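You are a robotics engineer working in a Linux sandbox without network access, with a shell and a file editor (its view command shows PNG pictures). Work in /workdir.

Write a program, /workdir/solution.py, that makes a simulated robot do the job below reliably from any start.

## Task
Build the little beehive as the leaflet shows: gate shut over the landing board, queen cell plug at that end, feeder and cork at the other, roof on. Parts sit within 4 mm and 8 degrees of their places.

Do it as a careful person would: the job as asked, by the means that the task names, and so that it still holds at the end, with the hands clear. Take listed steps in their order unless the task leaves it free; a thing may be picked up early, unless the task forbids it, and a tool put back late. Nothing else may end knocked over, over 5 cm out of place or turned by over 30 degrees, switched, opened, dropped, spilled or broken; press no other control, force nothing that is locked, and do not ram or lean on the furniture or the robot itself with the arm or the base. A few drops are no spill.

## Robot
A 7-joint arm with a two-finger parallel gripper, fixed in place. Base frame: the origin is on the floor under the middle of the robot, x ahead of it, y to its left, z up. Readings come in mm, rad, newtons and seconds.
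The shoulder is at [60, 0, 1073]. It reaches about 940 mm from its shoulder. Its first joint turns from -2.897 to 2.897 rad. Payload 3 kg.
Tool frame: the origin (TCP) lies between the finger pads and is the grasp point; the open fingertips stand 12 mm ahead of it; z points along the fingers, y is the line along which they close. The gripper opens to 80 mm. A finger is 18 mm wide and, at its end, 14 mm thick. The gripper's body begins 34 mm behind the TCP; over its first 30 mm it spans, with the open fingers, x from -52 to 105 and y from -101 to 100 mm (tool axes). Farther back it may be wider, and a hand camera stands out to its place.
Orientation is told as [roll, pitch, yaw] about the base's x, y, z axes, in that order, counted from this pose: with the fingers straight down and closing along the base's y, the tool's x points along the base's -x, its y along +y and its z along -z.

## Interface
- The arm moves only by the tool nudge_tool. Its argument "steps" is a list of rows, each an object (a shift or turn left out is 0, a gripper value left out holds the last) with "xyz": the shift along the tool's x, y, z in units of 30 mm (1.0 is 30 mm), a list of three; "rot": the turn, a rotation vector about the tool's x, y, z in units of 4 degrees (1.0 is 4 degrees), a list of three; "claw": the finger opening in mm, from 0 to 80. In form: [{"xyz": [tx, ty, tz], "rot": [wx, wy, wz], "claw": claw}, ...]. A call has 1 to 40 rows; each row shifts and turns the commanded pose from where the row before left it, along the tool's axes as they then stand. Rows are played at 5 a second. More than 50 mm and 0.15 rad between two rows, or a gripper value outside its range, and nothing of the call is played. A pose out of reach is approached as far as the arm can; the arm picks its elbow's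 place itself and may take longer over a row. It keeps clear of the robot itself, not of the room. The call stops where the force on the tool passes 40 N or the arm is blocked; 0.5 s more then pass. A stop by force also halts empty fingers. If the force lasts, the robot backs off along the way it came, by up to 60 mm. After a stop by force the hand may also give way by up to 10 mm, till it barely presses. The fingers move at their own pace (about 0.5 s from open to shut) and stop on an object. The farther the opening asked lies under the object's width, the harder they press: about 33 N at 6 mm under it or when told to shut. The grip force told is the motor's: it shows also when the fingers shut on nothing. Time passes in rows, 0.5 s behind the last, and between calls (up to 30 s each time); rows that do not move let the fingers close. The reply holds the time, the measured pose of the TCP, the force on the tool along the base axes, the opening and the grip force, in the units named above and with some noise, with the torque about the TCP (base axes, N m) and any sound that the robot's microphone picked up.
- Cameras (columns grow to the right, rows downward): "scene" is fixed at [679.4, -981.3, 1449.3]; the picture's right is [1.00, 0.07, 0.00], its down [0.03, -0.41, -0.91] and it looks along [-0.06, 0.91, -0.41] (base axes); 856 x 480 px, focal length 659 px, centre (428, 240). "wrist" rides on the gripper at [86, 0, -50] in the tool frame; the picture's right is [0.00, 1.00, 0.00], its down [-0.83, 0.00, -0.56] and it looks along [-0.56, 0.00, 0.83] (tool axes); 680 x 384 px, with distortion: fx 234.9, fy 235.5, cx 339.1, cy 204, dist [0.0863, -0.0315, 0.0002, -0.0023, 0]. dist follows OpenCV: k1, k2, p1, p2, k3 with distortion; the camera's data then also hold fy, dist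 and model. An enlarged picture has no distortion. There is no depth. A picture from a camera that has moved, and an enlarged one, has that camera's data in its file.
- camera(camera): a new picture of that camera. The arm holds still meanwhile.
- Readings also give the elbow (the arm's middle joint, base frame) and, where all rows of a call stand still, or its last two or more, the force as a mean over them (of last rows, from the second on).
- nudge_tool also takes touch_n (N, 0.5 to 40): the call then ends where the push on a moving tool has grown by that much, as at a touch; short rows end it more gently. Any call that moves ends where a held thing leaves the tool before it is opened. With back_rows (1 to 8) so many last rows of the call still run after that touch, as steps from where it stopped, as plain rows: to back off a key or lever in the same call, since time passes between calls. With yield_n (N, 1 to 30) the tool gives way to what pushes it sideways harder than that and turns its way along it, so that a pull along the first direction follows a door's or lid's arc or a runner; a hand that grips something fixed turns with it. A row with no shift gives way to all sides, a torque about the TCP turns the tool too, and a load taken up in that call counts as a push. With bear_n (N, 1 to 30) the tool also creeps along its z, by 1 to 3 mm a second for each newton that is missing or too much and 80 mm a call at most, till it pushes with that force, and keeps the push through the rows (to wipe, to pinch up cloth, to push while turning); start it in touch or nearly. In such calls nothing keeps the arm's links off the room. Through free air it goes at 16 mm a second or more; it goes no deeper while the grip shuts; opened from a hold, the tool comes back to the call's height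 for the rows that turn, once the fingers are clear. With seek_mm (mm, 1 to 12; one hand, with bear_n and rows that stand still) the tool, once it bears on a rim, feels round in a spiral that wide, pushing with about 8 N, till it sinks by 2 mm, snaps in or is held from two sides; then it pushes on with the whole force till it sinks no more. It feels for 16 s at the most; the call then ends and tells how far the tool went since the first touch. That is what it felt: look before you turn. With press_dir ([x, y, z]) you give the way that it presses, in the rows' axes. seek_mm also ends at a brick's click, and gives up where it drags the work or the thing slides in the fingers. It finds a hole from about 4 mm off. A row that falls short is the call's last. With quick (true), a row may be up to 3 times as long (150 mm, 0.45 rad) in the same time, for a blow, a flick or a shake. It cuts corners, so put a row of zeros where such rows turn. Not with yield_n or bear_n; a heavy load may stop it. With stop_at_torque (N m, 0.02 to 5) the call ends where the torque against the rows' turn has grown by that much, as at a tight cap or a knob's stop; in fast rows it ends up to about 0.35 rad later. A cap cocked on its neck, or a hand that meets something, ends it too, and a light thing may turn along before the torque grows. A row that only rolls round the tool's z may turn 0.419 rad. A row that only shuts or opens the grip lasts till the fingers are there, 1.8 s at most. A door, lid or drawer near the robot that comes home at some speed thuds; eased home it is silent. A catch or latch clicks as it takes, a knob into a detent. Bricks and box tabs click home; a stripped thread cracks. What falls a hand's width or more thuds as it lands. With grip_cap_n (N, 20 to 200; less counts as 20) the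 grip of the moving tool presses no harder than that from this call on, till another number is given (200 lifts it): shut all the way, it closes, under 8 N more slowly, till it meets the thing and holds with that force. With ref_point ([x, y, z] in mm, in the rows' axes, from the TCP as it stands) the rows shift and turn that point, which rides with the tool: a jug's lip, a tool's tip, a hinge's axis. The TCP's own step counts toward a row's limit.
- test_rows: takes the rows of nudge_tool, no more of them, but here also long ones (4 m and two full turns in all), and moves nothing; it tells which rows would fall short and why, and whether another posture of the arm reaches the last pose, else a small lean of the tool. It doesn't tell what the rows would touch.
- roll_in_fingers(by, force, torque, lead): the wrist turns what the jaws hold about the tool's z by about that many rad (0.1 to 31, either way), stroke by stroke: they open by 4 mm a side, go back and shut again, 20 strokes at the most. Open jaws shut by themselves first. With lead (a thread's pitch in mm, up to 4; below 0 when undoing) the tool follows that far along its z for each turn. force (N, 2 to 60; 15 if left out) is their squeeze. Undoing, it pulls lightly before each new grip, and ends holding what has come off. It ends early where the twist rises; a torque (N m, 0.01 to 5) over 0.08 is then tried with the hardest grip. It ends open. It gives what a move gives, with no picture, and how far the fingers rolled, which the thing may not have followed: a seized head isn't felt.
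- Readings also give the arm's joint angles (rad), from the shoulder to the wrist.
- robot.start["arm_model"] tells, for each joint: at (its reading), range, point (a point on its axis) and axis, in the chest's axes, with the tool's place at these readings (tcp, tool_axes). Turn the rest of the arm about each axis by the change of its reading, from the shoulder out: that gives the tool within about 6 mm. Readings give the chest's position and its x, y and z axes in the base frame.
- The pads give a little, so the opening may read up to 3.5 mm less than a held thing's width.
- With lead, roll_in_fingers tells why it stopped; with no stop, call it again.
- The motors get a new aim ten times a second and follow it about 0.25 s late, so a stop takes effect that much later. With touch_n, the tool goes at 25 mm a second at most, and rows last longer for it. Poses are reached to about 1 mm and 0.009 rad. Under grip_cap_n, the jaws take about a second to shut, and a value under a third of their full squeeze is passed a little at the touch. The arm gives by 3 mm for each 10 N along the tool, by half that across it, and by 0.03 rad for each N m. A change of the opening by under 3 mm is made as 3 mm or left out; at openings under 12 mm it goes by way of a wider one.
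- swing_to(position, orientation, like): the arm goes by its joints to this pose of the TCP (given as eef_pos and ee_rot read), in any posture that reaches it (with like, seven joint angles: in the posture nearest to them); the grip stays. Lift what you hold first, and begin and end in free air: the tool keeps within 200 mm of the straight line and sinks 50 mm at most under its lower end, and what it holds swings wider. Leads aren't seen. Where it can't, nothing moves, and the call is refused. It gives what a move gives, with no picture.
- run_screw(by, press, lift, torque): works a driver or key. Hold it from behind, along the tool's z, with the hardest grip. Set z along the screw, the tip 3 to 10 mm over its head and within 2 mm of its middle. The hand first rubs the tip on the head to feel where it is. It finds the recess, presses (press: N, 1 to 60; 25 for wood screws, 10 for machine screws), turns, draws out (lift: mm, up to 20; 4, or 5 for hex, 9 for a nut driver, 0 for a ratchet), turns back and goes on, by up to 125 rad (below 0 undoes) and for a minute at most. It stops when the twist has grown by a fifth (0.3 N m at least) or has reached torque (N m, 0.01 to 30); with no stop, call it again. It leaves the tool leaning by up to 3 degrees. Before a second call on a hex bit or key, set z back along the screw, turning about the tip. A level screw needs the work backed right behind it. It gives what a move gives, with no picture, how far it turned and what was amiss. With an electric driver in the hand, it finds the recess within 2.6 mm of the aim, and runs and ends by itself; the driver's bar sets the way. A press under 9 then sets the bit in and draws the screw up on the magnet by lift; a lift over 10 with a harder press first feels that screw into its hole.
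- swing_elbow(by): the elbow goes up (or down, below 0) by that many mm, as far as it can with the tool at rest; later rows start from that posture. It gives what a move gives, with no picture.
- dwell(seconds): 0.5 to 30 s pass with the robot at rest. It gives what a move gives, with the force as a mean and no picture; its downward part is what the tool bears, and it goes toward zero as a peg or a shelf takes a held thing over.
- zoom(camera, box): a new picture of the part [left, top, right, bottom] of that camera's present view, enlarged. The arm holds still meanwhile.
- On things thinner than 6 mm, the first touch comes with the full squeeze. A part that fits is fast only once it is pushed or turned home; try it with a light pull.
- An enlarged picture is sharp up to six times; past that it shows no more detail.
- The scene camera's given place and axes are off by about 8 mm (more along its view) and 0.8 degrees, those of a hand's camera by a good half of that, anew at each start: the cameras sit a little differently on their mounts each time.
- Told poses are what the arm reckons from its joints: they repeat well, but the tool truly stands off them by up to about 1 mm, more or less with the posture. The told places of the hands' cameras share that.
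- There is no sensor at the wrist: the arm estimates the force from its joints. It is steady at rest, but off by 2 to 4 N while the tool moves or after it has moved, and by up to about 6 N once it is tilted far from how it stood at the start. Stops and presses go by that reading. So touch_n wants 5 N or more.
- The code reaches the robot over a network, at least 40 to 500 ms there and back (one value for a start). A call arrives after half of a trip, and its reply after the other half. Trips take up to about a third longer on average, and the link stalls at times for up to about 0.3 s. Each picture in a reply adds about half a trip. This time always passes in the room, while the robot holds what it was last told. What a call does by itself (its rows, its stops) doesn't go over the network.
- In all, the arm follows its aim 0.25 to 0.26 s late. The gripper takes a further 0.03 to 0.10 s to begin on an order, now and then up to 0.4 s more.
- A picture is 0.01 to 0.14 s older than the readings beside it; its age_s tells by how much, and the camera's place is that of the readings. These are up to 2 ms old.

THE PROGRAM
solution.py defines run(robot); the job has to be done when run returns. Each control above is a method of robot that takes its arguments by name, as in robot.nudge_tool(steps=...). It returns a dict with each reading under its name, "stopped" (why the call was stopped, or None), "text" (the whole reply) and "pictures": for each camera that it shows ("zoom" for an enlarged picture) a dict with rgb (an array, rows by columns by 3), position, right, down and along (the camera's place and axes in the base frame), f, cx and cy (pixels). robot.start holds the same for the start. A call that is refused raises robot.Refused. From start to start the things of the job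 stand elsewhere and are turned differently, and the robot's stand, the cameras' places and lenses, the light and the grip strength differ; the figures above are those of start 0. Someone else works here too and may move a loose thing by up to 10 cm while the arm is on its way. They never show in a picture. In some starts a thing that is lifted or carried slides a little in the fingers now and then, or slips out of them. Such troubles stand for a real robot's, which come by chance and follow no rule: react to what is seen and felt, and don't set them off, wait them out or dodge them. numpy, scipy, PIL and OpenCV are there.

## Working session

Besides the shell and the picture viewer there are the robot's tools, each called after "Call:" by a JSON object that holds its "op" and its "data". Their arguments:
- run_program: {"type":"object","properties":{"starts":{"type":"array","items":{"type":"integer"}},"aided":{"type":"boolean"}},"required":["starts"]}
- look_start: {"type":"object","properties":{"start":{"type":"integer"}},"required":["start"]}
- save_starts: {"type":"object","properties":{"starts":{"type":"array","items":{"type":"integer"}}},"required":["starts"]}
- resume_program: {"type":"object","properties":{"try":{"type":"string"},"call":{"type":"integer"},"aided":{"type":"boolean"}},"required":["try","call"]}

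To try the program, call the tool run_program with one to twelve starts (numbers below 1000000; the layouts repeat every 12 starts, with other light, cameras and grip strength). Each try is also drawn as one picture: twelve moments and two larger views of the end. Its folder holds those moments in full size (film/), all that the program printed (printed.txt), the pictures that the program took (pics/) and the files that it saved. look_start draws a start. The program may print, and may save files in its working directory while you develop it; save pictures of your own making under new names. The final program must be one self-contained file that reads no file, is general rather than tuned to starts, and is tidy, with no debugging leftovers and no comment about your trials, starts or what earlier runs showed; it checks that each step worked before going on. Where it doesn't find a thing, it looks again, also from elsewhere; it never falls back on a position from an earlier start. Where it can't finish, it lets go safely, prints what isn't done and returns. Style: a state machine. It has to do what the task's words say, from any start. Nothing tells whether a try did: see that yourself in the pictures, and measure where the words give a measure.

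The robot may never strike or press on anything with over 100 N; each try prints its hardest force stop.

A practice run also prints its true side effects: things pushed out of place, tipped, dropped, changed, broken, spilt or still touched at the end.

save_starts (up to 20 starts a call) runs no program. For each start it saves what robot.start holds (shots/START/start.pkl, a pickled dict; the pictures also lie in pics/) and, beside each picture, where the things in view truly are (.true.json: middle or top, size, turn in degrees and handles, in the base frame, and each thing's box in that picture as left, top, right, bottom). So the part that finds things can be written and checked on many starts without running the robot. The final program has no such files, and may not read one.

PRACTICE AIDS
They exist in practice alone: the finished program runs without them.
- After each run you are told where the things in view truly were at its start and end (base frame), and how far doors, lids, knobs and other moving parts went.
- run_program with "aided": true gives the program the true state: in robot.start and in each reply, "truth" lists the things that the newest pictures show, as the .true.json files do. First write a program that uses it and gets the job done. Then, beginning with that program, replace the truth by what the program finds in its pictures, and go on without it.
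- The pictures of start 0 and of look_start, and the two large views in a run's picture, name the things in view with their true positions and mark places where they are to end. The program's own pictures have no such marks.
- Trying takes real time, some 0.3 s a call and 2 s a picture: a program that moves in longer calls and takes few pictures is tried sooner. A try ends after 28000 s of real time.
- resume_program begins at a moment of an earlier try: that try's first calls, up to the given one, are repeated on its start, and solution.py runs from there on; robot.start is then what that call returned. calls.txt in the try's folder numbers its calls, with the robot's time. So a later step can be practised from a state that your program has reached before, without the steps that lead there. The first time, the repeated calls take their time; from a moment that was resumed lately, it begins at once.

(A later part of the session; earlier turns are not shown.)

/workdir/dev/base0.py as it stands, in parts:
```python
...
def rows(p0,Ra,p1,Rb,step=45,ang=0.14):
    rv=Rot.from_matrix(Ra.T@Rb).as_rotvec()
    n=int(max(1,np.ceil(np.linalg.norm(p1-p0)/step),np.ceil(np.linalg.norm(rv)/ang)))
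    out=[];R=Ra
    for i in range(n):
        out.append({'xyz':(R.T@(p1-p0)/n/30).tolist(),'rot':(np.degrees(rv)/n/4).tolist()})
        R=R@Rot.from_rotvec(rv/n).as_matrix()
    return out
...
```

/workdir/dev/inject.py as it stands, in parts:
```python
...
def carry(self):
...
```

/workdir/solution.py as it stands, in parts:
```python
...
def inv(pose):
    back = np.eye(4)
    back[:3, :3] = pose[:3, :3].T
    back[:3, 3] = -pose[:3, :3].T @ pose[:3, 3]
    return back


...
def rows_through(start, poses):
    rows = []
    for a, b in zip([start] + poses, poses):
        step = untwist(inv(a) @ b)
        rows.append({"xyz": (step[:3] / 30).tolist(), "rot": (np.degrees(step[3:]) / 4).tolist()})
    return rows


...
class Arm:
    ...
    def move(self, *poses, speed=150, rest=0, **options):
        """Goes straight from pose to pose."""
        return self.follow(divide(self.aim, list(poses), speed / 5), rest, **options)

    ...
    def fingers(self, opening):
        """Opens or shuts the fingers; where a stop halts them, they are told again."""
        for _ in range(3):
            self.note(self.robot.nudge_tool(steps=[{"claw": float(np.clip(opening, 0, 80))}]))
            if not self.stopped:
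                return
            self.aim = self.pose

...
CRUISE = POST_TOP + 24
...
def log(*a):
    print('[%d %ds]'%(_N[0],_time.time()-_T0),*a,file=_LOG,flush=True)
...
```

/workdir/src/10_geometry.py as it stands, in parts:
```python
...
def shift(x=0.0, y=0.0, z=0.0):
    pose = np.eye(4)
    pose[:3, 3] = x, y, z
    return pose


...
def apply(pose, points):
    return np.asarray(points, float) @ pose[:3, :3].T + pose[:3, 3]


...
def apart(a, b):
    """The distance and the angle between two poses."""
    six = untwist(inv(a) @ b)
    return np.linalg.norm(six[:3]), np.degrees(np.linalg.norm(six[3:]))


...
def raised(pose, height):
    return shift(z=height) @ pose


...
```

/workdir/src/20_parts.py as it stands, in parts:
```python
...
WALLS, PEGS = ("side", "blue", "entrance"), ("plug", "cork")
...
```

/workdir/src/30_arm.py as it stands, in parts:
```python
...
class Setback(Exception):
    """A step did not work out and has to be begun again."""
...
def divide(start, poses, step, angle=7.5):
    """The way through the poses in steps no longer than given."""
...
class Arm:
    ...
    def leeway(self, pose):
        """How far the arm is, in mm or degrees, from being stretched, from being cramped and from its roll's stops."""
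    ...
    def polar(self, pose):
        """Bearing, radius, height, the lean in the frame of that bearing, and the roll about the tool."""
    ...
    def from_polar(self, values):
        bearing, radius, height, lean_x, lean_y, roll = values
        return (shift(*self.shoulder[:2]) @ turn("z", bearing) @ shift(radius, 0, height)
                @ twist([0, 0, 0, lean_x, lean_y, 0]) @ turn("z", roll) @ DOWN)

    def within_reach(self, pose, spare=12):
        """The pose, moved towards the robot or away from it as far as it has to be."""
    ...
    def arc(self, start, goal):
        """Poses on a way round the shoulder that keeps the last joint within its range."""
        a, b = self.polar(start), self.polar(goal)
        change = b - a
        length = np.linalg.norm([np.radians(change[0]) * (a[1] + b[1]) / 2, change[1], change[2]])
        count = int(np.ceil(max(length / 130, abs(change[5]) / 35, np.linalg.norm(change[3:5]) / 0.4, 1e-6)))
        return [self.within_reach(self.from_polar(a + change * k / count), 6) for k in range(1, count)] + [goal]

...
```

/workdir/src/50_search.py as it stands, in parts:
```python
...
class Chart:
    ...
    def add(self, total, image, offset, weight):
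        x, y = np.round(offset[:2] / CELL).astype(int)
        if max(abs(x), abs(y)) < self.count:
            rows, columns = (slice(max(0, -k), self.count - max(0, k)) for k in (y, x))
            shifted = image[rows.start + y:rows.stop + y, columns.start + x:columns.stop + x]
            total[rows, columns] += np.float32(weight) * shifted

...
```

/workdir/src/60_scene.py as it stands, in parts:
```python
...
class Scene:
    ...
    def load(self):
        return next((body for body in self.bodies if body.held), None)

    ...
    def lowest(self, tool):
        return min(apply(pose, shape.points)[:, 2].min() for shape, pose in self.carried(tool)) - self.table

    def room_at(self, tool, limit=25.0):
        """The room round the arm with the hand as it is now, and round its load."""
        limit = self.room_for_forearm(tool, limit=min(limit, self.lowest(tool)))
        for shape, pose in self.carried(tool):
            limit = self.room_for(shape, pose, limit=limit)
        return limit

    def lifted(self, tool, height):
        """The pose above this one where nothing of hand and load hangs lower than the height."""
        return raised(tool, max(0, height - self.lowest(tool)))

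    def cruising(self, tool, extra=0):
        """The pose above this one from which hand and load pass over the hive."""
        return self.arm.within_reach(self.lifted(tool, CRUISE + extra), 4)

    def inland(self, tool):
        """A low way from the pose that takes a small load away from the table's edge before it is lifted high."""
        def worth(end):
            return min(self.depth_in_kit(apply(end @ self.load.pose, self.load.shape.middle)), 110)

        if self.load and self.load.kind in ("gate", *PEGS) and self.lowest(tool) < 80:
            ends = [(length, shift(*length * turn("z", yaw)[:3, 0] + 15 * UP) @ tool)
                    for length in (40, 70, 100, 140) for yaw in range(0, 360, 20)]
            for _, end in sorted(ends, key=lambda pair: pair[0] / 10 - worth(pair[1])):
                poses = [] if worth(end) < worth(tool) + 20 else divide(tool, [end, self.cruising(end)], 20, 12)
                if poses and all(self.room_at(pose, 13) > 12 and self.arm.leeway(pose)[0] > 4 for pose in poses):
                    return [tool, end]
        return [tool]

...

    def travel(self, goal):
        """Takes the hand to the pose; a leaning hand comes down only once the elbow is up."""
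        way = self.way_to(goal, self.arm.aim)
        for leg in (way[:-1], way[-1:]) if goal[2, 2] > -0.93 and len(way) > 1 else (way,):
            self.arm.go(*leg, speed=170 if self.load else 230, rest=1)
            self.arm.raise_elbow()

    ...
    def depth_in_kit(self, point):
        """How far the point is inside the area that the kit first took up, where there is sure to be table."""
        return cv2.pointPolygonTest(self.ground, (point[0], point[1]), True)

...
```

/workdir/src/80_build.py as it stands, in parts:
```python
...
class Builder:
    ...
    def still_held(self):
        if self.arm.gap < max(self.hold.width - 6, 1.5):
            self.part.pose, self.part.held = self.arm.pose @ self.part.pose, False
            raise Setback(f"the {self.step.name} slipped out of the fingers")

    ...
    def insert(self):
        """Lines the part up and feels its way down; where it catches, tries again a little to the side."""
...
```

```bash
cd /workdir; python3 - <<'E'
import sys; sys.path.insert(0,'/workdir/dev'); from ed import sub
sub('80_','''            self.part.pose, self.part.held = self.arm.pose @ self.part.pose, False
            raise Setback(f"the {self.step.name} slipped out of the fingers")''','''            below = raised(self.arm.pose, -self.scene.lowest(self.arm.pose))
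            self.part.pose, self.part.held = below @ self.part.pose, False
            raise Setback(f"the {self.step.name} slipped out of the fingers")''')
sub('60_','itertools.product((0, 50, 120), (0, 70, 150))','itertools.product((0, 50, 120, 200), (0, 70, 150))')
E
for d in runs/0{29,31,32,34,37,38,40,41,42,43,47}_*; do grep -B1 -h "slipped out" $d/printed.txt | tr '\n' ' ' | sed -E 's/Setback: the arm did not arrive \(stopped in row ([0-9]+):[^)]*\)/row \1/g; s/Setback: the //g; s/ slipped out of the fingers/;/g' | cut -c1-150 | awk -v d=$d -v e="$(tail -1 $d/printed.txt | cut -c1-22)" 'NF{print substr(d,6),$0,"=>",e}'; done; cat dev/inject.py
```

```text
037_start144 row 4 second side wall;  => The hive is built.
037_start151 row 6 gate;  => Not done: gate, first 
037_start154 row 4 gate;  => The hive is built.
037_start155 row 3 second cover;  => The hive is built.
038_start151 row 4 blue wall; row 4 gate;  => Not done: gate, first 
040_start159 row 4 entrance wall; row 5 queen cell plug;  => The hive is built.
040_start164 row 5 third frame;  => The hive is built.
041_start154 row 11 queen cell plug; queen cell plug; row 16 queen cell plug;  => The hive is built.
041_start171 row 4 first side wall; row 4 first side wall; row 12 feeder;  => Not done: feeder, firs
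041_start172 row 5 first frame; row 12 roof;  => The hive is built.
041_start175 row 4 gate;  => Not done: gate, first 
042_start170 row 4 feeder; row 4 feeder;  => The hive is built.
042_start171 row 5 roof; row 7 roof;  => The hive is built.
042_start180 row 5 first side wall; row 8 second cover;  => The hive is built.
042_start184 row 4 first side wall; row 11 second cover;  => The hive is built.
043_start188 row 5 feeder;  => The hive is built.
043_start189 row 4 feeder;  => The hive is built.
043_start191 row 4 first side wall;  => The hive is built.
043_start193 row 4 gate;  => The hive is built.
043_start194 row 3 second side wall;  => Not done: second side 
043_start195 row 4 second side wall; row 5 feeder; row 4 first cover; row 16 queen cell plug;  => The hive is built.
043_start197 row 4 blue wall;  => Not done: blue wall, g
047_start201 row 4 second frame;  => The hive is built.
047_start204 row 5 entrance wall;  => Not done: entrance wal
047_start207 row 14 feeder;  => The hive is built.
# dev: open the fingers once in mid-carry for some steps, then let the normal recovery run
_carry,_giveup=Builder.carry,Builder.give_up
def carry(self):
    if self.step.name not in DROPS: return _carry(self)
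    DROPS.remove(self.step.name)
    sc,arm,part=self.scene,self.arm,self.part;robot=arm.robot
    goal=arm.within_reach(sc.lifted(self.tool_for(self.berth.stops[0]),CRUISE-6),4)
    way=divide(arm.aim,sc.way_to(goal,arm.aim),34)
    k=min(len(way)-1,int(RNG.integers(*DEV.get('rows',(0,7)))))
    rows=rows_through(arm.aim,way[:k+1]);rows[k]['claw']=min(80,self.hold.width+10)
    arm.note(robot.nudge_tool(steps=rows));arm.aim=arm.pose
    log('INJECT',self.step.name,k,'of',len(way),'low %.0f'%sc.lowest(arm.aim))
    arm.move(arm.within_reach(sc.lifted(raised(arm.aim,60),CRUISE),4));arm.fingers(0)
    part.pose=inv(arm.pose)@way[k]@part.pose
    raise Setback('injected')
def give_up(self):
    log('GIVEUP',self.step and self.step.name)
    if not self.step or self.scene.load or self.step.kind in('side','blue','entrance'): return _giveup(self)
    STEPS[:]=[s for s in STEPS if s is not self.step and s.on!=self.step.name and s.kind!='roof']
    return self.choose
Builder.carry,Builder.give_up=carry,give_up
_run=run
def run(robot):
    global DROPS,RNG
    RNG=np.random.default_rng(int(robot.start['pictures']['wrist']['rgb'].sum()))
    DROPS={str(RNG.choice(n.split('|'))) for n in DEV['drops']};log(DROPS)
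    _run(robot)
```

```bash
cd /workdir; grep -n -B12 -A6 "gate slipped" runs/041_start175/log.txt | cut -c1-230; ls runs/041_start175 runs/041_start175/film | head -50 | tr '\n' ' '; grep -n -B9 -A3 "gate slipped" runs/038_start151/log.txt | cut -c1-230
```

```text
162-[165 539s] STATE plan gate
163-[166 543s]   route hold [  0.     2.    68.    78.39  78.39 -62.91] tool polar [ 29.06 405.   760.75  -0.01   0.03 127.45] berth None [  5.65 688.31 775.38   0.     0.   106.23]
164-[166 543s] STATE grasp gate
165-[169 548s]   sight gate 1.14 [-0.52  1.2  -0.57  2.67 -0.47 -1.42]
166-[171 550s]   sight gate 1.09 [ 0.42 -1.69  0.11 -0.69 -0.17 -0.09]
167-[174 553s]   gap 35.3 squeeze 38.3
168-[176 556s]   in hand 0.89 [ 0.    0.12  2.1   0.07 -2.88  0.22]
169-[176 556s] STATE carry gate
170-[177 558s]   stop: stopped in row 4: the held thing left the tool; the commanded pose is now the measured one [0.1 1.7 0.3]
171-[177 558s]   off [  5.65 688.31 800.38   0.     0.   106.23] [-243.05  258.74 -103.71    0.5     1.57  -43.74] [115.  60. 103.] [ 0.3  -0.12  0.21  2.72  0.    0.53 -2.2 ]
172-[177 558s] SETBACK  the arm did not arrive (stopped in row 4: the held thing left the tool; the commanded pose is now the measured one)
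173-[177 558s] STATE recover gate
174:[177 558s] SETBACK  the gate slipped out of the fingers
175-[177 558s] STATE recover gate
176-[197 648s]   refind gate [162. 384. 757.] (np.float64(0.34), array([216., 461., 775.]), array([ 0.9 ,  0.43, -0.09]))
177-[207 708s]   refind gate [587. 146. 778.] (0.33, array([544.,  70., 751.]), array([-0.82,  0.57, -0.  ]))
178-[216 756s]   refind gate [444. 366. 790.] (0.42, array([363., 335., 755.]), array([-0.81,  0.59, -0.  ]))
179-[222 775s]   elbow [-0.12 -0.23  0.69  2.05  0.12  1.53 -0.12] [-26.  39.  -4.]
180-[223 776s]   elbow [-0.13 -0.23  0.69  2.05  0.12  1.53 -0.12] [-26.  39.  -4.]
runs/041_start175: calls.txt ck125.pkl ck160.pkl ck40.pkl ck72.pkl ck98.pkl film film.png log.txt pics printed.txt solution.py v044_sight_side.jpg v054_line_side.jpg v056_line_side.jpg v061_line_side.jpg v063_line_side.jpg v072_check0_side.jpg v072_check1_side.jpg v077_sight_side.jpg v087_line_side.jpg v089_line_side.jpg v098_check0_side.jpg v098_check1_side.jpg v102_sight_entrance.jpg v112_line_entrance.jpg v114_line_entrance.jpg v116_line_entrance.jpg v125_check0_entrance.jpg v125_check1_entrance.jpg v130_sight_blue.jpg v140_line_blue.jpg v142_line_blue.jpg v144_line_blue.jpg v146_line_blue.jpg v148_line_blue.jpg v150_line_blue.jpg v160_check0_blue.jpg v160_check1_blue.jpg v165_sight_gate.jpg v169_sight_gate.jpg v171_sight_gate.jpg v641_refind_gate.jpg v646_sight_gate.jpg v738_refind_gate.jpg v743_sight_gate.jpg  runs/041_start175/film: 00_0s.png 174-[191 384s] STATE grasp gate
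175-[194 389s]   sight gate 1.04 [-0.61  0.79 -0.41  2.34  0.06 -1.58]
176-[197 392s]   gap 35.3 squeeze 34.0
177-[199 394s]   in hand 0.94 [-0.47 -0.71  2.79  0.1  -2.91  0.76]
178-[199 394s] STATE carry gate
179-[200 396s]   stop: stopped in row 4: the held thing left the tool; the commanded pose is now the measured one [-0.1 -0.6 -0.9]
180-[200 396s]   off [  5.64 689.3  800.57   0.     0.   106.28] [-244.6   259.97 -103.79    1.15    1.76  -43.7 ] [115.  60. 103.] [ 0.53 -0.12 -0.02  2.72 -0.05  0.51 -2.16]
181-[200 396s] SETBACK  the arm did not arrive (stopped in row 4: the held thing left the tool; the commanded pose is now the measured one)
182-[200 396s] STATE recover gate
183:[200 396s] SETBACK  the gate slipped out of the fingers
184-[200 396s] STATE recover gate
185-[220 457s]   refind gate [496.  92. 759.] (np.float64(0.41), array([490.,  97., 757.]), array([-0.96, -0.27,  0.  ]))
186-[230 500s]   refind gate [584. 152. 772.] (np.float64(0.41), array([514.,  99., 749.]), array([ 0.83,  0.55, -0.01]))
```

```bash
cd /workdir; ./mk "dict()"; ./dryall; echo; for n in 00 01 02 03 04 05 06 07 08 09 10 11; do echo L$n; grep -A1 "^gate" /tmp/dry$n.txt | grep -v "^--" | cut -c1-170; done
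```

```text
2715 solution.py
00:15  roof | 01:15  roof | 02:17  roof | 03:14  roof | 04:16  roof | 05:17  roof | 06:15  roof | 07:17  roof | 08:16  roof | 09:19  roof | 10:17  roof | 11:18  roof | 
L00
gate 2.2s None hold 59 cost 2.1 58.4 [483.3  -0.   -0.   16.7] [664.9  -0.2  -0.1 -64.3]
   way 0.2s 34/35 34/88 34/140 43/175 69/176 89/175 105/176 113/156 113/98 113/40 113/40
gate 0.2s hive hold 17 cost 4.0 51.7 [701.9   0.6   0.3 -58.6] [669.6   0.1  -0.6  13.4]
   way 0.0s 114/50 114/104 114/158 129/176 152/176 173/175 190/174 174/176 155/172 134/176 134/170
L01
gate 2.1s None hold 38 cost 2.5 53.2 [470.1  -0.   -0.  151.8] [433.3   0.    0.   99.6]
   way 0.1s 41/34 25/29 4/25 4/25
gate 0.2s hive hold 15 cost 2.0 49.6 [442.9   0.8   0.2 -74.7] [772.3  -0.   -0.5  -2.6]
   way 0.1s 4/35 4/87 4/140 22/175 78/175 135/175 193/174 186/174 126/173 86/170 86/170
L02
gate 13.8s drag gate [-49.  51.   0.] [ 30.5 409.2 766.8   0.   -0.    0.3]
gate 13.1s drag gate [-39.  59.   0.] [ 38.4 400.4 766.8   0.   -0.    0.3]
gate 0.9s None hold 21 cost 5.2 57.6 [403.9  -0.5  -0.   93.4] [651.4   0.4   0.2 -58.5]
   way 0.2s -19/34 -5/40 9/45 18/67 18/121 18/176 37/176 56/176 65/175 77/175 84/175 90/175 96/175 96/175 99/175 91/176 83/176 70/156 70/98 70/40 70/40
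gate 0.1s hive hold 17 cost 3.2 51.5 [650.7   0.6   0.4 -58.6] [654.   -0.1  -0.6  -6.4]
   way 0.0s 70/50 110/65 110/120 110/176 133/175 157/175 176/174 193/174 183/174 174/173 163/176 163/170
L03
gate 0.4s hive hold 19 cost 2.1 51.8 [659.9   0.4   0.4 -43.9] [548.8  -0.2   0.7 199.2]
   way 0.1s 91/34 91/87 91/140 88/177 78/177 70/177 66/176 65/176 67/176 72/176 78/175 84/176 87/175 88/175 84/175 83/170
L04
gate 0.2s hive hold 2 cost 3.2 46.9 [506.    0.   -0.   28.6] [476.9   0.   -0.1  15.5]
   way 0.2s 16/34 16/87 16/140 20/175 31/176 33/176 34/170
L05
gate 2.3s None hold 38 cost 4.4 55.5 [564.5   0.   -0.  183.2] [708.8   0.   -0.   36. ]
   way 0.1s 88/34 116/49 116/103 116/157 127/175 144/175 161/175 177/175 194/175 211/175 197/176 197/119 197/62 197/25
gate 0.2s hive hold 20 cost 3.0 50.5 [671.2   0.3  -0.4  38.3] [479.2  -0.    0.8   2.7]
   way 0.0s 197/35 197/87 197/140 203/175 195/176 161/175 123/174 81/174 35/176 35/170
L06
gate 1.6s None hold 50 cost 4.0 56.9 [434.3  -0.   -0.  144.3] [699.8   0.    0.  114.1]
   way 0.2s -36/34 -36/87 -36/140 -26/175 3/175 30/175 51/175 67/175 76/176 71/176 71/118 71/60 71/40
gate 0.2s hive hold 20 cost 2.6 50.6 [732.5   0.4   0.2 119.3] [542.2  -0.2   0.8  13.9]
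   way 0.0s 71/50 109/65 109/120 109/175 113/176 116/175 111/174 100/174 84/173 59/172 41/170 41/170
L07
gate 1.9s None hold 27 cost 2.8 55.6 [405.9   0.   -0.  126.4] [690.3   0.   -0.  106.2]
   way 0.2s -30/34 -16/39 -1/45 7/67 7/121 7/175 36/176 64/176 82/176 101/176 105/176 110/176 105/176 97/176 91/156 91/98 91/40 91/40
gate 0.3s hive hold 21 cost 2.2 51.4 [683.8  -0.4  -0.1 104.2] [527.3   0.    0.8 179.2]
   way 0.0s 91/50 91/104 91/158 97/176 104/176 105/174 100/174 89/172 72/174 66/170
L08
gate 2.1s None hold 26 cost 2.3 53.1 [487.8  -0.   -0.   24.8] [496.3   0.    0.   90.5]
   way 0.1s 52/34 56/31 57/28 56/25 56/25
gate 0.4s hive hold 15 cost 2.3 49.4 [497.    0.8   0.  -86.9] [701.3   0.5   0.1  97.6]
   way 0.2s 56/35 96/50 96/104 96/158 103/177 115/176 127/176 140/175 155/175 173/175 193/176 212/175 189/175 164/175 156/170
L09
gate 3.2s drag gate [16. -1.  0.] [-21.7 537.1 766.4   0.    0.  120.2]
gate 3.7s drag gate [-5. 41.  0.] [-20.8 546.8 768.3   0.2   0.1 119.7]
gate 1.2s None hold 52 cost 7.1 55.1 [ 521.8    0.2   -0.1 -119.1] [701.6  -0.3   0.   86.3]
   way 0.1s 97/34 97/87 97/140 100/176 107/176 113/176 119/176 124/175 132/175 141/175 154/176 169/176 186/176 192/157 192/100 192/43 192/25
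gate 0.4s hive hold 19 cost 2.5 51.0 [700.6   0.5   0.  -87.8] [457.3  -0.1   0.7 185.5]
   way 0.0s 192/35 192/87 192/140 193/176 177/176 158/176 140/175 123/176 109/176 98/176 90/176 84/175 78/175 71/175 62/175 48/174 31/176 31/169
L10
gate 1.5s None hold 26 cost 2.3 55.8 [466.9   0.    0.    3.9] [728.5   0.    0.  -42.4]
   way 0.2s -29/34 -2/49 -2/103 -2/157 15/175 40/176 60/175 77/175 90/175 87/137 87/79 87/40
gate 0.3s hive hold 20 cost 2.8 50.8 [710.4  -0.3  -0.3 -43.7] [572.9  -0.3   0.8  18.4]
   way 0.1s 87/50 109/65 109/120 109/176 129/175 120/174 103/174 79/172 50/176 50/169
L11
gate 7.9s drag gate [ 36. -20.   0.] [ 29.5 591.4 767.    0.   -0.   75. ]
gate 1.4s None hold 27 cost 2.7 56.7 [632.    0.   -0.    0.3] [679.7   0.    0.  108.9]
   way 0.1s 99/34 98/35 99/37 102/38 105/39 90/40 83/41
gate 0.2s hive hold 17 cost 3.4 51.3 [672.4  -0.6  -0.2 107. ] [675.5  -0.1  -0.6  -5.4]
   way 0.0s 83/51 111/66 111/121 111/176 163/176 177/175 189/174 200/176 206/174 209/170
```

```bash
cd /workdir; python3 - <<'E'
import sys; sys.path.insert(0,'/workdir/dev'); from ed import sub
s=open('/workdir/src/60_scene.py').read()
a=s.index('    def inland(self, tool):');b=s.index('    def travel(self, goal):')
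new='''    def clear(self, poses):
        return all(self.room_at(pose, 13) > 12 for pose in poses)

    def inland(self, tool, step=25):
        """A low way from the pose that takes a small load away from the table's edge before it is lifted high."""
        def worth(way):
            depth = self.depth_in_kit(apply(way[-1] @ self.load.pose, self.load.shape.middle))
            return min(depth, 110) - sum(apart(a, b)[0] for a, b in zip(way, way[1:])) / 8

        if not self.load or self.load.kind not in ("gate", *PEGS) or self.lowest(tool) > 80:
            return [tool]
        low = self.lifted(tool, 58)
        ways, seen = [((0, 0), [low])], set()
        for (x, y), way in ways:
            for cell in {(x + a, y + b) for a in (-1, 0, 1) for b in (-1, 0, 1)} - seen if len(way) < 13 else ():
                seen.add(cell)
                pose = shift(*np.multiply(cell, step)) @ low
                if worth([pose]) > min(worth([low]), 0) - 15 and min(self.arm.leeway(pose)) > 4 and self.clear([pose]):
                    ways.append((cell, way + [pose]))
        return next((way for way in sorted((way for _, way in ways), key=worth, reverse=True)
                     if self.clear(divide(way[-1], [self.cruising(way[-1])], 20))), [tool])

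    def way_to(self, goal, start):
        """The poses of a free way: direct if that is clear, else over the top of things."""
        direct = self.arm.arc(start, goal)
        if (goal[2, 2] < -0.93 or apart(start, goal)[0] < 100) and self.clear(divide(start, direct, 25, 12)):
            return direct
        low = self.inland(start)
        direct = self.arm.arc(low[-1], goal)
        if len(low) > 1 and goal[2, 2] < -0.93 and self.clear(divide(low[-1], direct, 25, 12)):
            return low + direct
        for extra, inward in itertools.product((0, 50, 120, 200), (0, 70, 150)):
            first, last = (self.cruising(pose, extra) for pose in (low[-1], goal))
            between = [self.arm.within_reach(self.arm.from_polar(self.arm.polar(pose) - (0, inward, 0, 0, 0, 0)), 4)
                       for pose in (first, last)]
            way = [first, between[0], *(self.cruising(pose, extra) for pose in self.arm.arc(*between)), last]
            if self.clear(divide(first, way, 30, 15)):
                return low + way + [goal]
        raise Setback("there is no free way for the hand")

'''
open('/workdir/src/60_scene.py','w').write(s[:a]+new+s[b:])
E
./mk "dict()"; ./dryall; echo; for n in 00 01 02 03 04 05 06 07 08 09 10 11; do echo L$n; grep -A1 -E "^(gate|queen|cork)" /tmp/dry$n.txt | grep -v "^--" | awk '/^ +way/{print p, $0;next}{p=substr($1,1,4) " " ($3=="None"||$5=="None"?"stage":"")}' | cut -c1-150; done
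```

```text
2725 solution.py
00:15  roof | 01:15  roof | 02:17  roof | 03:14  roof | 04:16  roof | 05:17  roof | 06:15  roof | 07:17  roof | 08:16  roof | 09:19  roof | 10:17  roof | 11:18  roof | 
L00
gate stage    way 0.2s 34/35 25/58 15/58 23/58 67/58 102/58 123/53 123/48 121/45 115/42 113/40
gate     way 0.2s 114/50 114/97 114/156 129/176 152/176 173/175 190/174 174/176 155/172 134/176 134/170
quee stage    way 0.3s 19/34 37/58 90/57 120/51 103/31 97/24
quee     way 0.1s 97/35 106/57 115/97 115/156 121/178 132/181 141/180 151/180 160/180 167/183 174/176 174/170
cork     way 0.3s 18/57 36/58 72/58 108/58 108/117 108/176 118/176 125/176 126/176 122/176 115/175 115/173
L01
gate stage    way 0.0s 41/34 25/29 4/25 4/25
gate     way 0.2s 4/35 4/58 3/58 29/58 73/58 109/77 109/136 124/175 170/175 218/174 174/176 122/173 86/170 86/170
quee stage    way 0.1s 63/35 67/33 72/32 76/30 79/29 83/27 86/26 88/25
quee     way 0.1s 88/35 106/58 122/97 119/156 138/177 168/177 197/175 224/175 193/174 164/175 154/170
cork     way 0.3s 18/57 36/58 72/58 125/58 125/117 125/176 151/175 177/176 195/176 212/176 219/175 213/176 213/173
L02
gate stage    way 0.3s -19/34 -10/58 16/58 17/58 35/58 88/58 123/58 123/117 123/176 128/176 134/176 131/175 132/176 125/176 124/176 115/175 109/175 99
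gate     way 0.3s 70/50 95/57 114/77 114/136 121/176 142/175 165/176 181/174 191/175 179/173 168/174 163/170
quee stage    way 0.0s 2/34 48/27 64/25
quee     way 0.1s 64/35 81/58 99/97 99/156 106/177 118/177 129/176 140/175 150/175 159/175 167/176 167/170
cork     way 0.3s 18/56 53/58 101/58 109/97 109/156 130/176 138/176 139/176 136/176 126/176 113/175 109/173
L03
gate     way 0.2s 91/34 100/58 109/97 109/156 102/177 92/177 84/177 78/176 75/176 74/176 76/176 80/175 84/175 88/175 90/175 90/176 86/174 83/170 83/17
quee stage    way 0.3s 16/35 16/58 15/58 50/58 67/58 111/58 124/52 130/44 136/36 143/27 145/25
quee     way 0.3s 145/35 145/77 145/136 145/177 146/177 145/180 144/176 143/173 142/174 143/174 145/180 147/183 150/175 152/170 152/170
cork     way 0.0s 18/57 52/71 85/86 113/100 140/115 162/129 183/144 197/159 203/173 203/173
L04
gate     way 0.5s 16/34 34/57 87/58 123/77 123/136 115/175 91/175 63/175 34/176 34/170
quee stage    way 0.3s 89/34 98/58 106/97 106/156 99/176 90/176 82/176 78/157 78/100 78/43 78/25
quee     way 0.1s 78/35 96/58 114/97 114/156 113/177 114/179 114/178 112/180 111/182 108/183 105/177 103/169
cork     way 0.0s 18/56 46/71 74/86 100/103 124/121 141/138 153/156 163/173 163/173
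L05
gate stage    way 0.4s 88/34 106/58 123/97 123/156 134/175 150/175 165/176 181/175 197/175 213/175 197/176 197/119 197/62 197/25
gate     way 0.3s 197/35 197/77 197/136 203/175 195/176 161/175 123/174 81/174 35/176 35/170
quee stage    way 0.3s -7/34 9/58 44/58 97/58 110/52 103/44 97/36 92/27 91/24
quee     way 0.1s 91/35 100/58 109/97 109/156 113/177 117/177 119/176 118/175 115/176 107/175 105/170
cork     way 0.0s 18/57 47/71 77/86 99/100 121/115 136/129 151/144 157/159 164/173 164/173
L06
gate stage    way 0.2s -36/34 -36/58 -37/58 -38/58 -39/58 4/58 48/57 101/58 112/53 100/47 71/40 71/40
gate     way 0.2s 71/50 96/57 115/77 115/136 122/176 124/176 124/176 113/173 100/174 78/172 51/173 41/170
quee stage    way 0.3s 10/34 28/58 81/58 117/77 117/136 117/176 118/176 118/176 117/176 114/176 109/176 104/176 98/176 92/176 92/119 92/62 92/25
quee     way 0.2s 92/35 101/58 110/97 110/156 108/177 106/177 104/174 103/175 103/175 104/179 106/184 108/175 110/170 110/170
cork     way 0.3s 18/56 36/58 89/58 107/97 107/156 119/176 138/176 152/176 162/176 167/176 168/176 169/173
L07
gate stage    way 0.3s -30/34 -30/58 -29/58 -28/58 -28/58 24/58 77/58 112/77 112/136 118/176 137/176 150/176 154/176 158/176 150/176 143/176 128/176 1
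gate     way 0.2s 91/50 109/58 109/117 109/176 113/176 116/175 110/174 102/176 85/172 66/175 66/170
quee stage    way 0.3s -26/34 -26/58 -27/57 25/58 78/58 113/77 113/136 116/176 125/176 132/176 137/176 140/176 141/176 141/176 140/138 140/81 140/25 1
quee     way 0.3s 140/35 140/77 140/136 140/177 138/176 136/174 134/176 132/173 131/174 130/174 130/180 131/176 132/174 132/170 132/170
cork     way 0.2s 18/56 36/58 72/58 107/58 107/117 107/176 132/176 154/175 171/175 181/175 189/175 189/173
L08
gate stage    way 0.0s 52/34 56/31 57/28 56/25 56/25
gate     way 0.2s 56/35 74/58 91/58 99/58 107/97 107/156 115/177 126/175 138/176 151/175 165/175 182/175 200/176 207/175 186/175 164/175 156/170
quee stage    way 0.0s 56/34 51/33 47/31 45/30 44/28 45/27 46/25 47/25
quee     way 0.3s 47/35 47/58 46/58 54/58 98/58 133/77 133/136 142/176 168/176 194/175 211/175 184/175 159/176 159/170
cork     way 0.3s 18/57 36/58 89/58 107/97 107/156 129/176 163/176 193/175 215/175 190/175 168/175 161/173
L09
gate stage    way 0.4s 97/34 97/58 121/58 121/117 121/176 126/176 129/176 132/176 135/175 139/176 146/175 155/176 167/176 182/176 192/176 192/119 192/
gate     way 0.4s 192/35 192/77 192/136 193/176 177/176 158/176 140/175 123/176 109/176 98/176 90/176 84/175 78/175 71/175 62/175 48/174 31/176 31/169
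quee stage    way 0.2s 48/35 61/58 98/58 115/49 93/24 93/24
quee     way 0.2s 93/35 105/58 118/97 118/156 123/177 127/176 128/175 121/175 110/176 100/170 100/170
cork     way 0.0s 18/57 47/71 76/86 97/100 119/115 133/129 147/144 153/158 160/173 160/173
L10
gate stage    way 0.4s -29/34 -20/58 -11/58 -10/58 -9/57 0/58 43/58 96/58 114/97 114/156 125/175 140/175 148/175 153/175 149/175 142/175 131/175 113/1
gate     way 0.2s 87/50 109/58 109/117 109/176 112/175 107/174 95/174 75/172 50/175 50/169
quee stage    way 0.2s 1/34 1/58 36/58 89/58 106/97 106/156 113/176 123/176 133/176 142/176 152/176 162/175 172/175 181/175 191/175 186/175 176/176 16
quee     way 0.3s 167/35 167/77 167/136 171/177 182/177 194/179 186/176 175/174 164/175 155/175 147/173 139/176 133/184 127/178 121/175 120/170
cork     way 0.2s 18/56 36/58 72/58 107/58 107/117 107/176 129/176 149/176 163/176 172/176 179/176 179/173
L11
gate stage    way 0.1s 99/34 98/35 99/37 102/38 105/39 90/40 83/41
gate     way 0.2s 83/51 109/58 109/117 109/176 131/176 151/175 170/174 189/176 203/174 209/170
quee stage    way 0.3s 19/34 36/58 89/58 123/54 115/43 83/32 51/25
quee     way 0.3s 51/35 63/58 99/58 123/77 123/136 136/178 154/179 156/172 157/176 155/175 153/176 150/178 145/175 140/175 140/170
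cork     way 0.2s 18/57 36/58 72/58 119/58 119/117 119/176 127/176 129/176 121/175 113/176 97/176 81/176 81/173
```

```bash
cd /workdir; python3 - <<'E'
s=open('dev/inject.py').read()
s=s.replace("""    arm.move(arm.within_reach(sc.lifted(raised(arm.aim,60),CRUISE),4));arm.fingers(0)
    part.pose=inv(arm.pose)@way[k]@part.pose
""","""    arm.fingers(0)
    if arm.gap>1.5: log('INJECT STILL HELD',arm.gap)
""")
s=s.replace("rows=rows_through(arm.aim,way[:k+1]);rows[k]['claw']=min(80,self.hold.width+10)","rows=rows_through(arm.aim,way[:k+2]);rows[k]['claw']=min(80,self.hold.width+10)")
open('dev/inject.py','w').write(s)
E
./mk "dict(drops=['first frame|second frame|third frame','feeder','first cover|second cover','roof'],rows=(4,14))"; cat dev/inject.py >> solution.py
```

```text
2725 solution.py
```

Call:
{"op": "run_program", "data": {"starts": [199,200,202,203,208,210], "aided": true}}

```text
start 199: the program ran to its end; ended at 2010 s after 909 calls; force stops 0; side effects: none; picture: runs/048_start199/film.png
truly, at the start (base frame, mm): hive floor middle [576.0, 298.0, 816.0], turned -61.0 degrees; notched side wall middle [421.0, 407.0, 790.0], turned -45.0 degrees; notched side wall middle [470.0, 456.0, 790.0], turned -45.0 degrees; blue end wall middle [520.0, 506.0, 804.0], turned -45.0 degrees; entrance wall middle [357.0, 343.0, 804.0], turned -45.0 degrees; wax frame middle [247.0, 481.0, 782.0], turned -45.0 degrees; wax frame middle [293.0, 527.0, 782.0], turned -45.0 degrees; wax frame middle [339.0, 573.0, 782.0], turned -45.0 degrees; red feeder middle [420.0, 707.0, 782.0], turned -109.0 degrees; entrance gate middle [433.0, 188.0, 745.0], turned -115.0 degrees; cover board middle [708.0, 199.0, 748.0], turned 47.0 degrees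; cover board middle [754.0, 49.0, 748.0], turned -58.0 degrees; queen cell plug middle [560.0, 97.0, 750.0], turned -119.0 degrees; cork stopper middle [732.0, -32.0, 773.0], turned -45.0 degrees; hive roof middle [907.0, 164.0, 766.0], turned 156.0 degrees
truly, at the end (base frame, mm): hive floor middle [576.0, 296.0, 816.0], turned -61.0 degrees; notched side wall middle [621.0, 245.0, 814.0], turned 29.0 degrees; notched side wall middle [557.0, 360.0, 814.0], turned -151.0 degrees; blue end wall middle [654.0, 338.0, 828.0], turned -61.0 degrees; entrance wall middle [521.0, 265.0, 828.0], turned -61.0 degrees; wax frame middle [603.0, 310.0, 820.0], turned -61.0 degrees; entrance gate middle [511.0, 259.0, 809.0], turned -61.0 degrees; cover board middle [615.0, 317.0, 864.0], turned 119.0 degrees; cover board middle [563.0, 288.0, 864.0], turned 119.0 degrees; queen cell plug middle [564.0, 288.0, 865.0], turned 122.0 degrees; cork stopper middle [615.0, 318.0, 875.0], turned -93.0 degrees; hive roof middle [909.0, 163.0, 766.0], turned 157.0 degrees; leaflet middle [763.0, 546.0, 873.0], turned -31.0 degrees
Setback: injected
Setback: the third frame slipped out of the fingers
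Setback: injected
Setback: the feeder slipped out of the fingers
Setback: there is no grip on the feeder
Setback: there is no grip on the feeder
Setback: there is no grip on the feeder
Setback: there is no grip on the feeder
Setback: there is no grip on the feeder
Setback: there is no grip on the feeder
Setback: there is no grip on the feeder
Setback: injected
Setback: the second cover slipped out of the fingers
Setback: the fingers missed the queen cell plug
Setback: the fingers missed the queen cell plug
Setback: the fingers missed the queen cell plug
The hive is built.

start 200: the program ran to its end; ended at 5495 s after 2366 calls; force stops 0; side effects: hive frame0 on the floor; picture: runs/048_start200/film.png
truly, at the start (base frame, mm): hive floor middle [663.0, 384.0, 816.0], turned -134.0 degrees; notched side wall middle [421.0, 407.0, 790.0], turned -45.0 degrees; notched side wall middle [470.0, 456.0, 790.0], turned -45.0 degrees; blue end wall middle [520.0, 506.0, 804.0], turned -45.0 degrees; entrance wall middle [357.0, 343.0, 804.0], turned -45.0 degrees; wax frame middle [247.0, 481.0, 782.0], turned -45.0 degrees; wax frame middle [293.0, 527.0, 782.0], turned -45.0 degrees; wax frame middle [339.0, 573.0, 782.0], turned -45.0 degrees; red feeder middle [419.0, 663.0, 782.0], turned 125.0 degrees; entrance gate middle [513.0, 227.0, 745.0], turned -40.0 degrees; cover board middle [706.0, 157.0, 748.0], turned 47.0 degrees; cover board middle [774.0, 11.0, 748.0], turned -49.0 degrees; queen cell plug middle [591.0, 157.0, 750.0], turned -166.0 degrees; cork stopper middle [732.0, -32.0, 773.0], turned -45.0 degrees; hive roof middle [928.0, 114.0, 766.0], turned -55.0 degrees
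truly, at the end (base frame, mm): hive floor middle [661.0, 384.0, 816.0], turned -134.0 degrees; notched side wall middle [625.0, 327.0, 814.0], turned -44.0 degrees; notched side wall middle [717.0, 421.0, 814.0], turned -44.0 degrees; blue end wall middle [725.0, 322.0, 828.0], turned -134.0 degrees; entrance wall middle [616.0, 428.0, 828.0], turned -134.0 degrees; wax frame middle [638.0, 405.0, 820.0], turned -134.0 degrees; wax frame middle [661.0, 385.0, 820.0], turned -134.0 degrees; red feeder middle [437.0, 645.0, 760.0], turned 135.0 degrees; entrance gate middle [607.0, 436.0, 809.0], turned -134.0 degrees; cover board middle [650.0, 395.0, 864.0], turned 46.0 degrees; cover board middle [786.0, 83.0, 748.0], turned -54.0 degrees; queen cell plug middle [650.0, 396.0, 865.0], turned 147.0 degrees; cork stopper middle [732.0, -32.0, 773.0], turned -45.0 degrees; hive roof middle [928.0, 114.0, 766.0], turned -55.0 degrees; leaflet middle [856.0, 538.0, 873.0], turned -45.0 degrees
Setback: injected
Setback: the first frame slipped out of the fingers
Setback: the frame is not where it was
Setback: the frame is not in sight
Setback: the frame is not in sight
Setback: the frame is not in sight
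Setback: the frame is not in sight
Setback: the frame is not in sight
Setback: the frame is not in sight
Setback: the frame is not in sight
Setback: the frame is not in sight
Setback: injected
Setback: the feeder slipped out of the fingers
Setback: the frame is not in sight
Setback: the frame is not in sight
Setback: the frame is not in sight
Setback: the frame is not in sight
Setback: the frame is not in sight
Setback: the frame is not in sight
Setback: the frame is not in sight
Setback: injected
Setback: the second cover slipped out of the fingers
Setback: the frame is not in sight
Setback: the frame is not in sight
Setback: the frame is not in sight
Setback: the frame is not in sight
Setback: the frame is not in sight
Setback: the frame is not in sight
Setback: the frame is not in sight
The hive is built.

start 202: the program ran to its end; ended at 1387 s after 677 calls; force stops 8, the hardest at 50 N; side effects: none; picture: runs/048_start202/film.png
truly, at the start (base frame, mm): hive floor middle [618.0, 310.0, 816.0], turned -44.0 degrees; notched side wall middle [456.0, 442.0, 790.0], turned -45.0 degrees; notched side wall middle [506.0, 491.0, 790.0], turned -45.0 degrees; blue end wall middle [555.0, 541.0, 804.0], turned -45.0 degrees; entrance wall middle [392.0, 378.0, 804.0], turned -45.0 degrees; wax frame middle [283.0, 516.0, 782.0], turned -45.0 degrees; wax frame middle [329.0, 562.0, 782.0], turned -45.0 degrees; wax frame middle [375.0, 608.0, 782.0], turned -45.0 degrees; red feeder middle [543.0, 712.0, 782.0], turned -143.0 degrees; entrance gate middle [511.0, 184.0, 745.0], turned -64.0 degrees; cover board middle [765.0, 247.0, 748.0], turned 48.0 degrees; cover board middle [799.0, 79.0, 748.0], turned -45.0 degrees; queen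 cell plug middle [645.0, 98.0, 750.0], turned 123.0 degrees; cork stopper middle [767.0, 4.0, 773.0], turned -45.0 degrees; hive roof middle [922.0, 180.0, 766.0], turned 47.0 degrees
truly, at the end (base frame, mm): hive floor middle [573.0, 308.0, 816.0], turned -50.0 degrees; notched side wall middle [627.0, 267.0, 814.0], turned -140.0 degrees; notched side wall middle [542.0, 368.0, 814.0], turned -140.0 degrees; blue end wall middle [641.0, 365.0, 828.0], turned -50.0 degrees; entrance wall middle [525.0, 267.0, 828.0], turned -50.0 degrees; wax frame middle [549.0, 289.0, 820.0], turned -50.0 degrees; wax frame middle [572.0, 309.0, 820.0], turned -50.0 degrees; wax frame middle [597.0, 326.0, 820.0], turned 129.0 degrees; red feeder middle [620.0, 344.0, 820.0], turned -50.0 degrees; entrance gate middle [516.0, 259.0, 809.0], turned -50.0 degrees; cover board middle [769.0, 240.0, 748.0], turned 50.0 degrees; cover board middle [607.0, 265.0, 865.0], turned -60.0 degrees; queen cell plug middle [645.0, 98.0, 750.0], turned 123.0 degrees; cork stopper middle [767.0, 4.0, 773.0], turned -45.0 degrees; hive roof middle [922.0, 180.0, 766.0], turned 47.0 degrees; leaflet middle [884.0, 548.0, 873.0], turned -48.0 degrees
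Setback: injected
Setback: the third frame slipped out of the fingers
Setback: injected
Setback: the feeder slipped out of the fingers
Setback: injected
Setback: the first cover slipped out of the fingers
Setback: the cover is not in sight
Setback: the hive is not where it was
Setback: the arm did not arrive (stopped in row 17: the force on the tool passed its limit at 40 N (the readings are from after the stop); the commanded pose is now the measured one)
Setback: the arm did not arrive (stopped in row 7: the force on the tool passed its limit at 50 N (the readings are from after the stop); the commanded pose is now the measured one)
Setback: the arm did not arrive (stopped in row 6: the force on the tool passed its limit at 40 N (the readings are from after the stop); the commanded pose is now the measured one)
Setback: the arm did not arrive (stopped in row 6: the force on the tool passed its limit at 40 N (the readings are from after the stop); the commanded pose is now the measured one)
Setback: the arm did not arrive (stopped in row 6: the force on the tool passed its limit at 40 N (the readings are from after the stop); the commanded pose is now the measured one)
Setback: the arm did not arrive (stopped in row 6: the force on the tool passed its limit at 40 N (the readings are from after the stop); the commanded pose is now the measured one)
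Setback: the arm did not arrive (stopped in row 6: the force on the tool passed its limit at 40 N (the readings are from after the stop); the commanded pose is now the measured one)
Setback: the arm did not arrive (stopped in row 6: the force on the tool passed its limit at 40 N (the readings are from after the stop); the commanded pose is now the measured one)
Not done: first cover, second cover, queen cell plug, cork, roof

start 203: the program ran to its end; ended at 2094 s after 1242 calls; force stops 0; side effects: none; picture: runs/048_start203/film.png
truly, at the start (base frame, mm): hive floor middle [491.0, 423.0, 816.0], turned 128.0 degrees; notched side wall middle [350.0, 548.0, 790.0], turned -45.0 degrees; notched side wall middle [400.0, 598.0, 790.0], turned -45.0 degrees; blue end wall middle [449.0, 647.0, 804.0], turned -45.0 degrees; entrance wall middle [286.0, 484.0, 804.0], turned -45.0 degrees; wax frame middle [177.0, 622.0, 782.0], turned -45.0 degrees; wax frame middle [269.0, 714.0, 782.0], turned -45.0 degrees; red feeder middle [398.0, 769.0, 782.0], turned 137.0 degrees; entrance gate middle [576.0, 292.0, 745.0], turned 117.0 degrees; cover board middle [696.0, 382.0, 748.0], turned 48.0 degrees; cover board middle [723.0, 175.0, 748.0], turned -45.0 degrees; queen cell plug middle [578.0, 191.0, 750.0], turned -31.0 degrees; cork stopper middle [661.0, 110.0, 773.0], turned -45.0 degrees; hive roof middle [913.0, 274.0, 766.0], turned 87.0 degrees
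truly, at the end (base frame, mm): hive floor middle [494.0, 427.0, 816.0], turned 129.0 degrees; notched side wall middle [524.0, 367.0, 814.0], turned -141.0 degrees; blue end wall middle [424.0, 371.0, 828.0], turned -51.0 degrees; cover board middle [460.0, 399.0, 864.0], turned 129.0 degrees; cover board middle [506.0, 436.0, 864.0], turned -51.0 degrees; hive roof middle [482.0, 417.0, 897.0], turned 129.0 degrees
Setback: the arm did not arrive (stopped in row 4: the held thing left the tool; the commanded pose is now the measured one)
Setback: the gate slipped out of the fingers
Setback: the gate is not where it was
Setback: the gate is not where it was
Setback: injected
Setback: the second frame slipped out of the fingers
Setback: the frame is not where it was
Setback: the fingers missed the third frame
Setback: injected
Setback: the feeder slipped out of the fingers
Setback: injected
Setback: the second cover slipped out of the fingers
Setback: the fingers missed the queen cell plug
Setback: the cork does not go in
Setback: the arm did not arrive (stopped in row 13: the held thing left the tool; the commanded pose is now the measured one)
Setback: the cork slipped out of the fingers
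Setback: injected
Setback: the roof slipped out of the fingers
The hive is built.

start 208: the program ran to its end; ended at 2006 s after 1132 calls; force stops 0; side effects: none; picture: runs/048_start208/film.png
truly, at the start (base frame, mm): hive floor middle [522.0, 311.0, 816.0], turned -43.0 degrees; notched side wall middle [385.0, 442.0, 790.0], turned -45.0 degrees; notched side wall middle [435.0, 491.0, 790.0], turned -45.0 degrees; blue end wall middle [484.0, 541.0, 804.0], turned -45.0 degrees; entrance wall middle [322.0, 378.0, 804.0], turned -45.0 degrees; wax frame middle [212.0, 516.0, 782.0], turned -45.0 degrees; wax frame middle [258.0, 562.0, 782.0], turned -45.0 degrees; wax frame middle [304.0, 608.0, 782.0], turned -45.0 degrees; red feeder middle [389.0, 726.0, 782.0], turned 120.0 degrees; entrance gate middle [552.0, 142.0, 785.0], turned -45.0 degrees; cover board middle [693.0, 244.0, 748.0], turned 40.0 degrees; cover board middle [758.0, 42.0, 748.0], turned -37.0 degrees; queen cell plug middle [578.0, 189.0, 750.0], turned -175.0 degrees; cork stopper middle [697.0, 4.0, 773.0], turned -45.0 degrees; hive roof middle [924.0, 161.0, 766.0], turned -60.0 degrees
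truly, at the end (base frame, mm): 
Setback: the arm did not arrive (stopped in row 4: the held thing left the tool; the commanded pose is now the measured one)
Setback: the second side wall slipped out of the fingers
Setback: injected
Setback: the second frame slipped out of the fingers
Setback: the arm did not arrive (stopped in row 4: the held thing left the tool; the commanded pose is now the measured one)
Setback: the second frame slipped out of the fingers
Setback: injected
Setback: the feeder slipped out of the fingers
Setback: the arm did not arrive (stopped in row 5: the held thing left the tool; the commanded pose is now the measured one)
Setback: the feeder slipped out of the fingers
Setback: injected
Setback: the first cover slipped out of the fingers
Setback: injected
Setback: the roof slipped out of the fingers
Setback: the fingers missed the roof
Setback: the fingers missed the roof
Setback: the fingers missed the roof
Setback: the fingers missed the roof
Setback: the fingers missed the roof
Setback: the fingers missed the roof
Setback: the fingers missed the roof
The hive is built.

start 210: the program ran to its end; ended at 2065 s after 1025 calls; force stops 0; side effects: none; picture: runs/048_start210/film.png
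truly, at the start (base frame, mm): hive floor middle [538.0, 376.0, 816.0], turned -39.0 degrees; notched side wall middle [385.0, 513.0, 790.0], turned -45.0 degrees; notched side wall middle [435.0, 562.0, 790.0], turned -45.0 degrees; blue end wall middle [484.0, 612.0, 804.0], turned -45.0 degrees; entrance wall middle [322.0, 449.0, 804.0], turned -45.0 degrees; wax frame middle [212.0, 587.0, 782.0], turned -45.0 degrees; wax frame middle [258.0, 633.0, 782.0], turned -45.0 degrees; wax frame middle [304.0, 679.0, 782.0], turned -45.0 degrees; red feeder middle [400.0, 771.0, 782.0], turned -179.0 degrees; entrance gate middle [449.0, 237.0, 745.0], turned 88.0 degrees; cover board middle [674.0, 297.0, 748.0], turned 48.0 degrees; cover board middle [762.0, 104.0, 748.0], turned -45.0 degrees; queen cell plug middle [609.0, 148.0, 750.0], turned -95.0 degrees; cork stopper middle [697.0, 74.0, 773.0], turned -45.0 degrees; hive roof middle [851.0, 246.0, 766.0], turned 45.0 degrees
truly, at the end (base frame, mm): hive floor middle [402.0, 321.0, 816.0], turned -39.0 degrees; notched side wall middle [462.0, 291.0, 814.0], turned -129.0 degrees; notched side wall middle [360.0, 374.0, 814.0], turned -129.0 degrees; blue end wall middle [457.0, 391.0, 828.0], turned -39.0 degrees; entrance wall middle [362.0, 272.0, 828.0], turned -39.0 degrees; wax frame middle [383.0, 296.0, 820.0], turned -39.0 degrees; wax frame middle [421.0, 344.0, 820.0], turned -39.0 degrees; red feeder middle [441.0, 366.0, 820.0], turned -39.0 degrees; entrance gate middle [355.0, 262.0, 809.0], turned -39.0 degrees; cover board middle [716.0, 345.0, 763.0], turned -9.0 degrees; cover board middle [394.0, 309.0, 864.0], turned -39.0 degrees; queen cell plug middle [394.0, 309.0, 865.0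], turned -101.0 degrees; cork stopper middle [697.0, 74.0, 773.0], turned -45.0 degrees; hive roof middle [851.0, 245.0, 766.0], turned 45.0 degrees
Setback: injected
Setback: the third frame slipped out of the fingers
Setback: injected
Setback: the feeder slipped out of the fingers
Setback: injected
Setback: the second cover slipped out of the fingers
Setback: the cover is not where it was
Setback: the cover is not where it was
Setback: the cover is not where it was
Setback: there is no grip on the second cover
Setback: there is no grip on the second cover
Setback: there is no grip on the second cover
Setback: there is no grip on the second cover
The hive is built.
```

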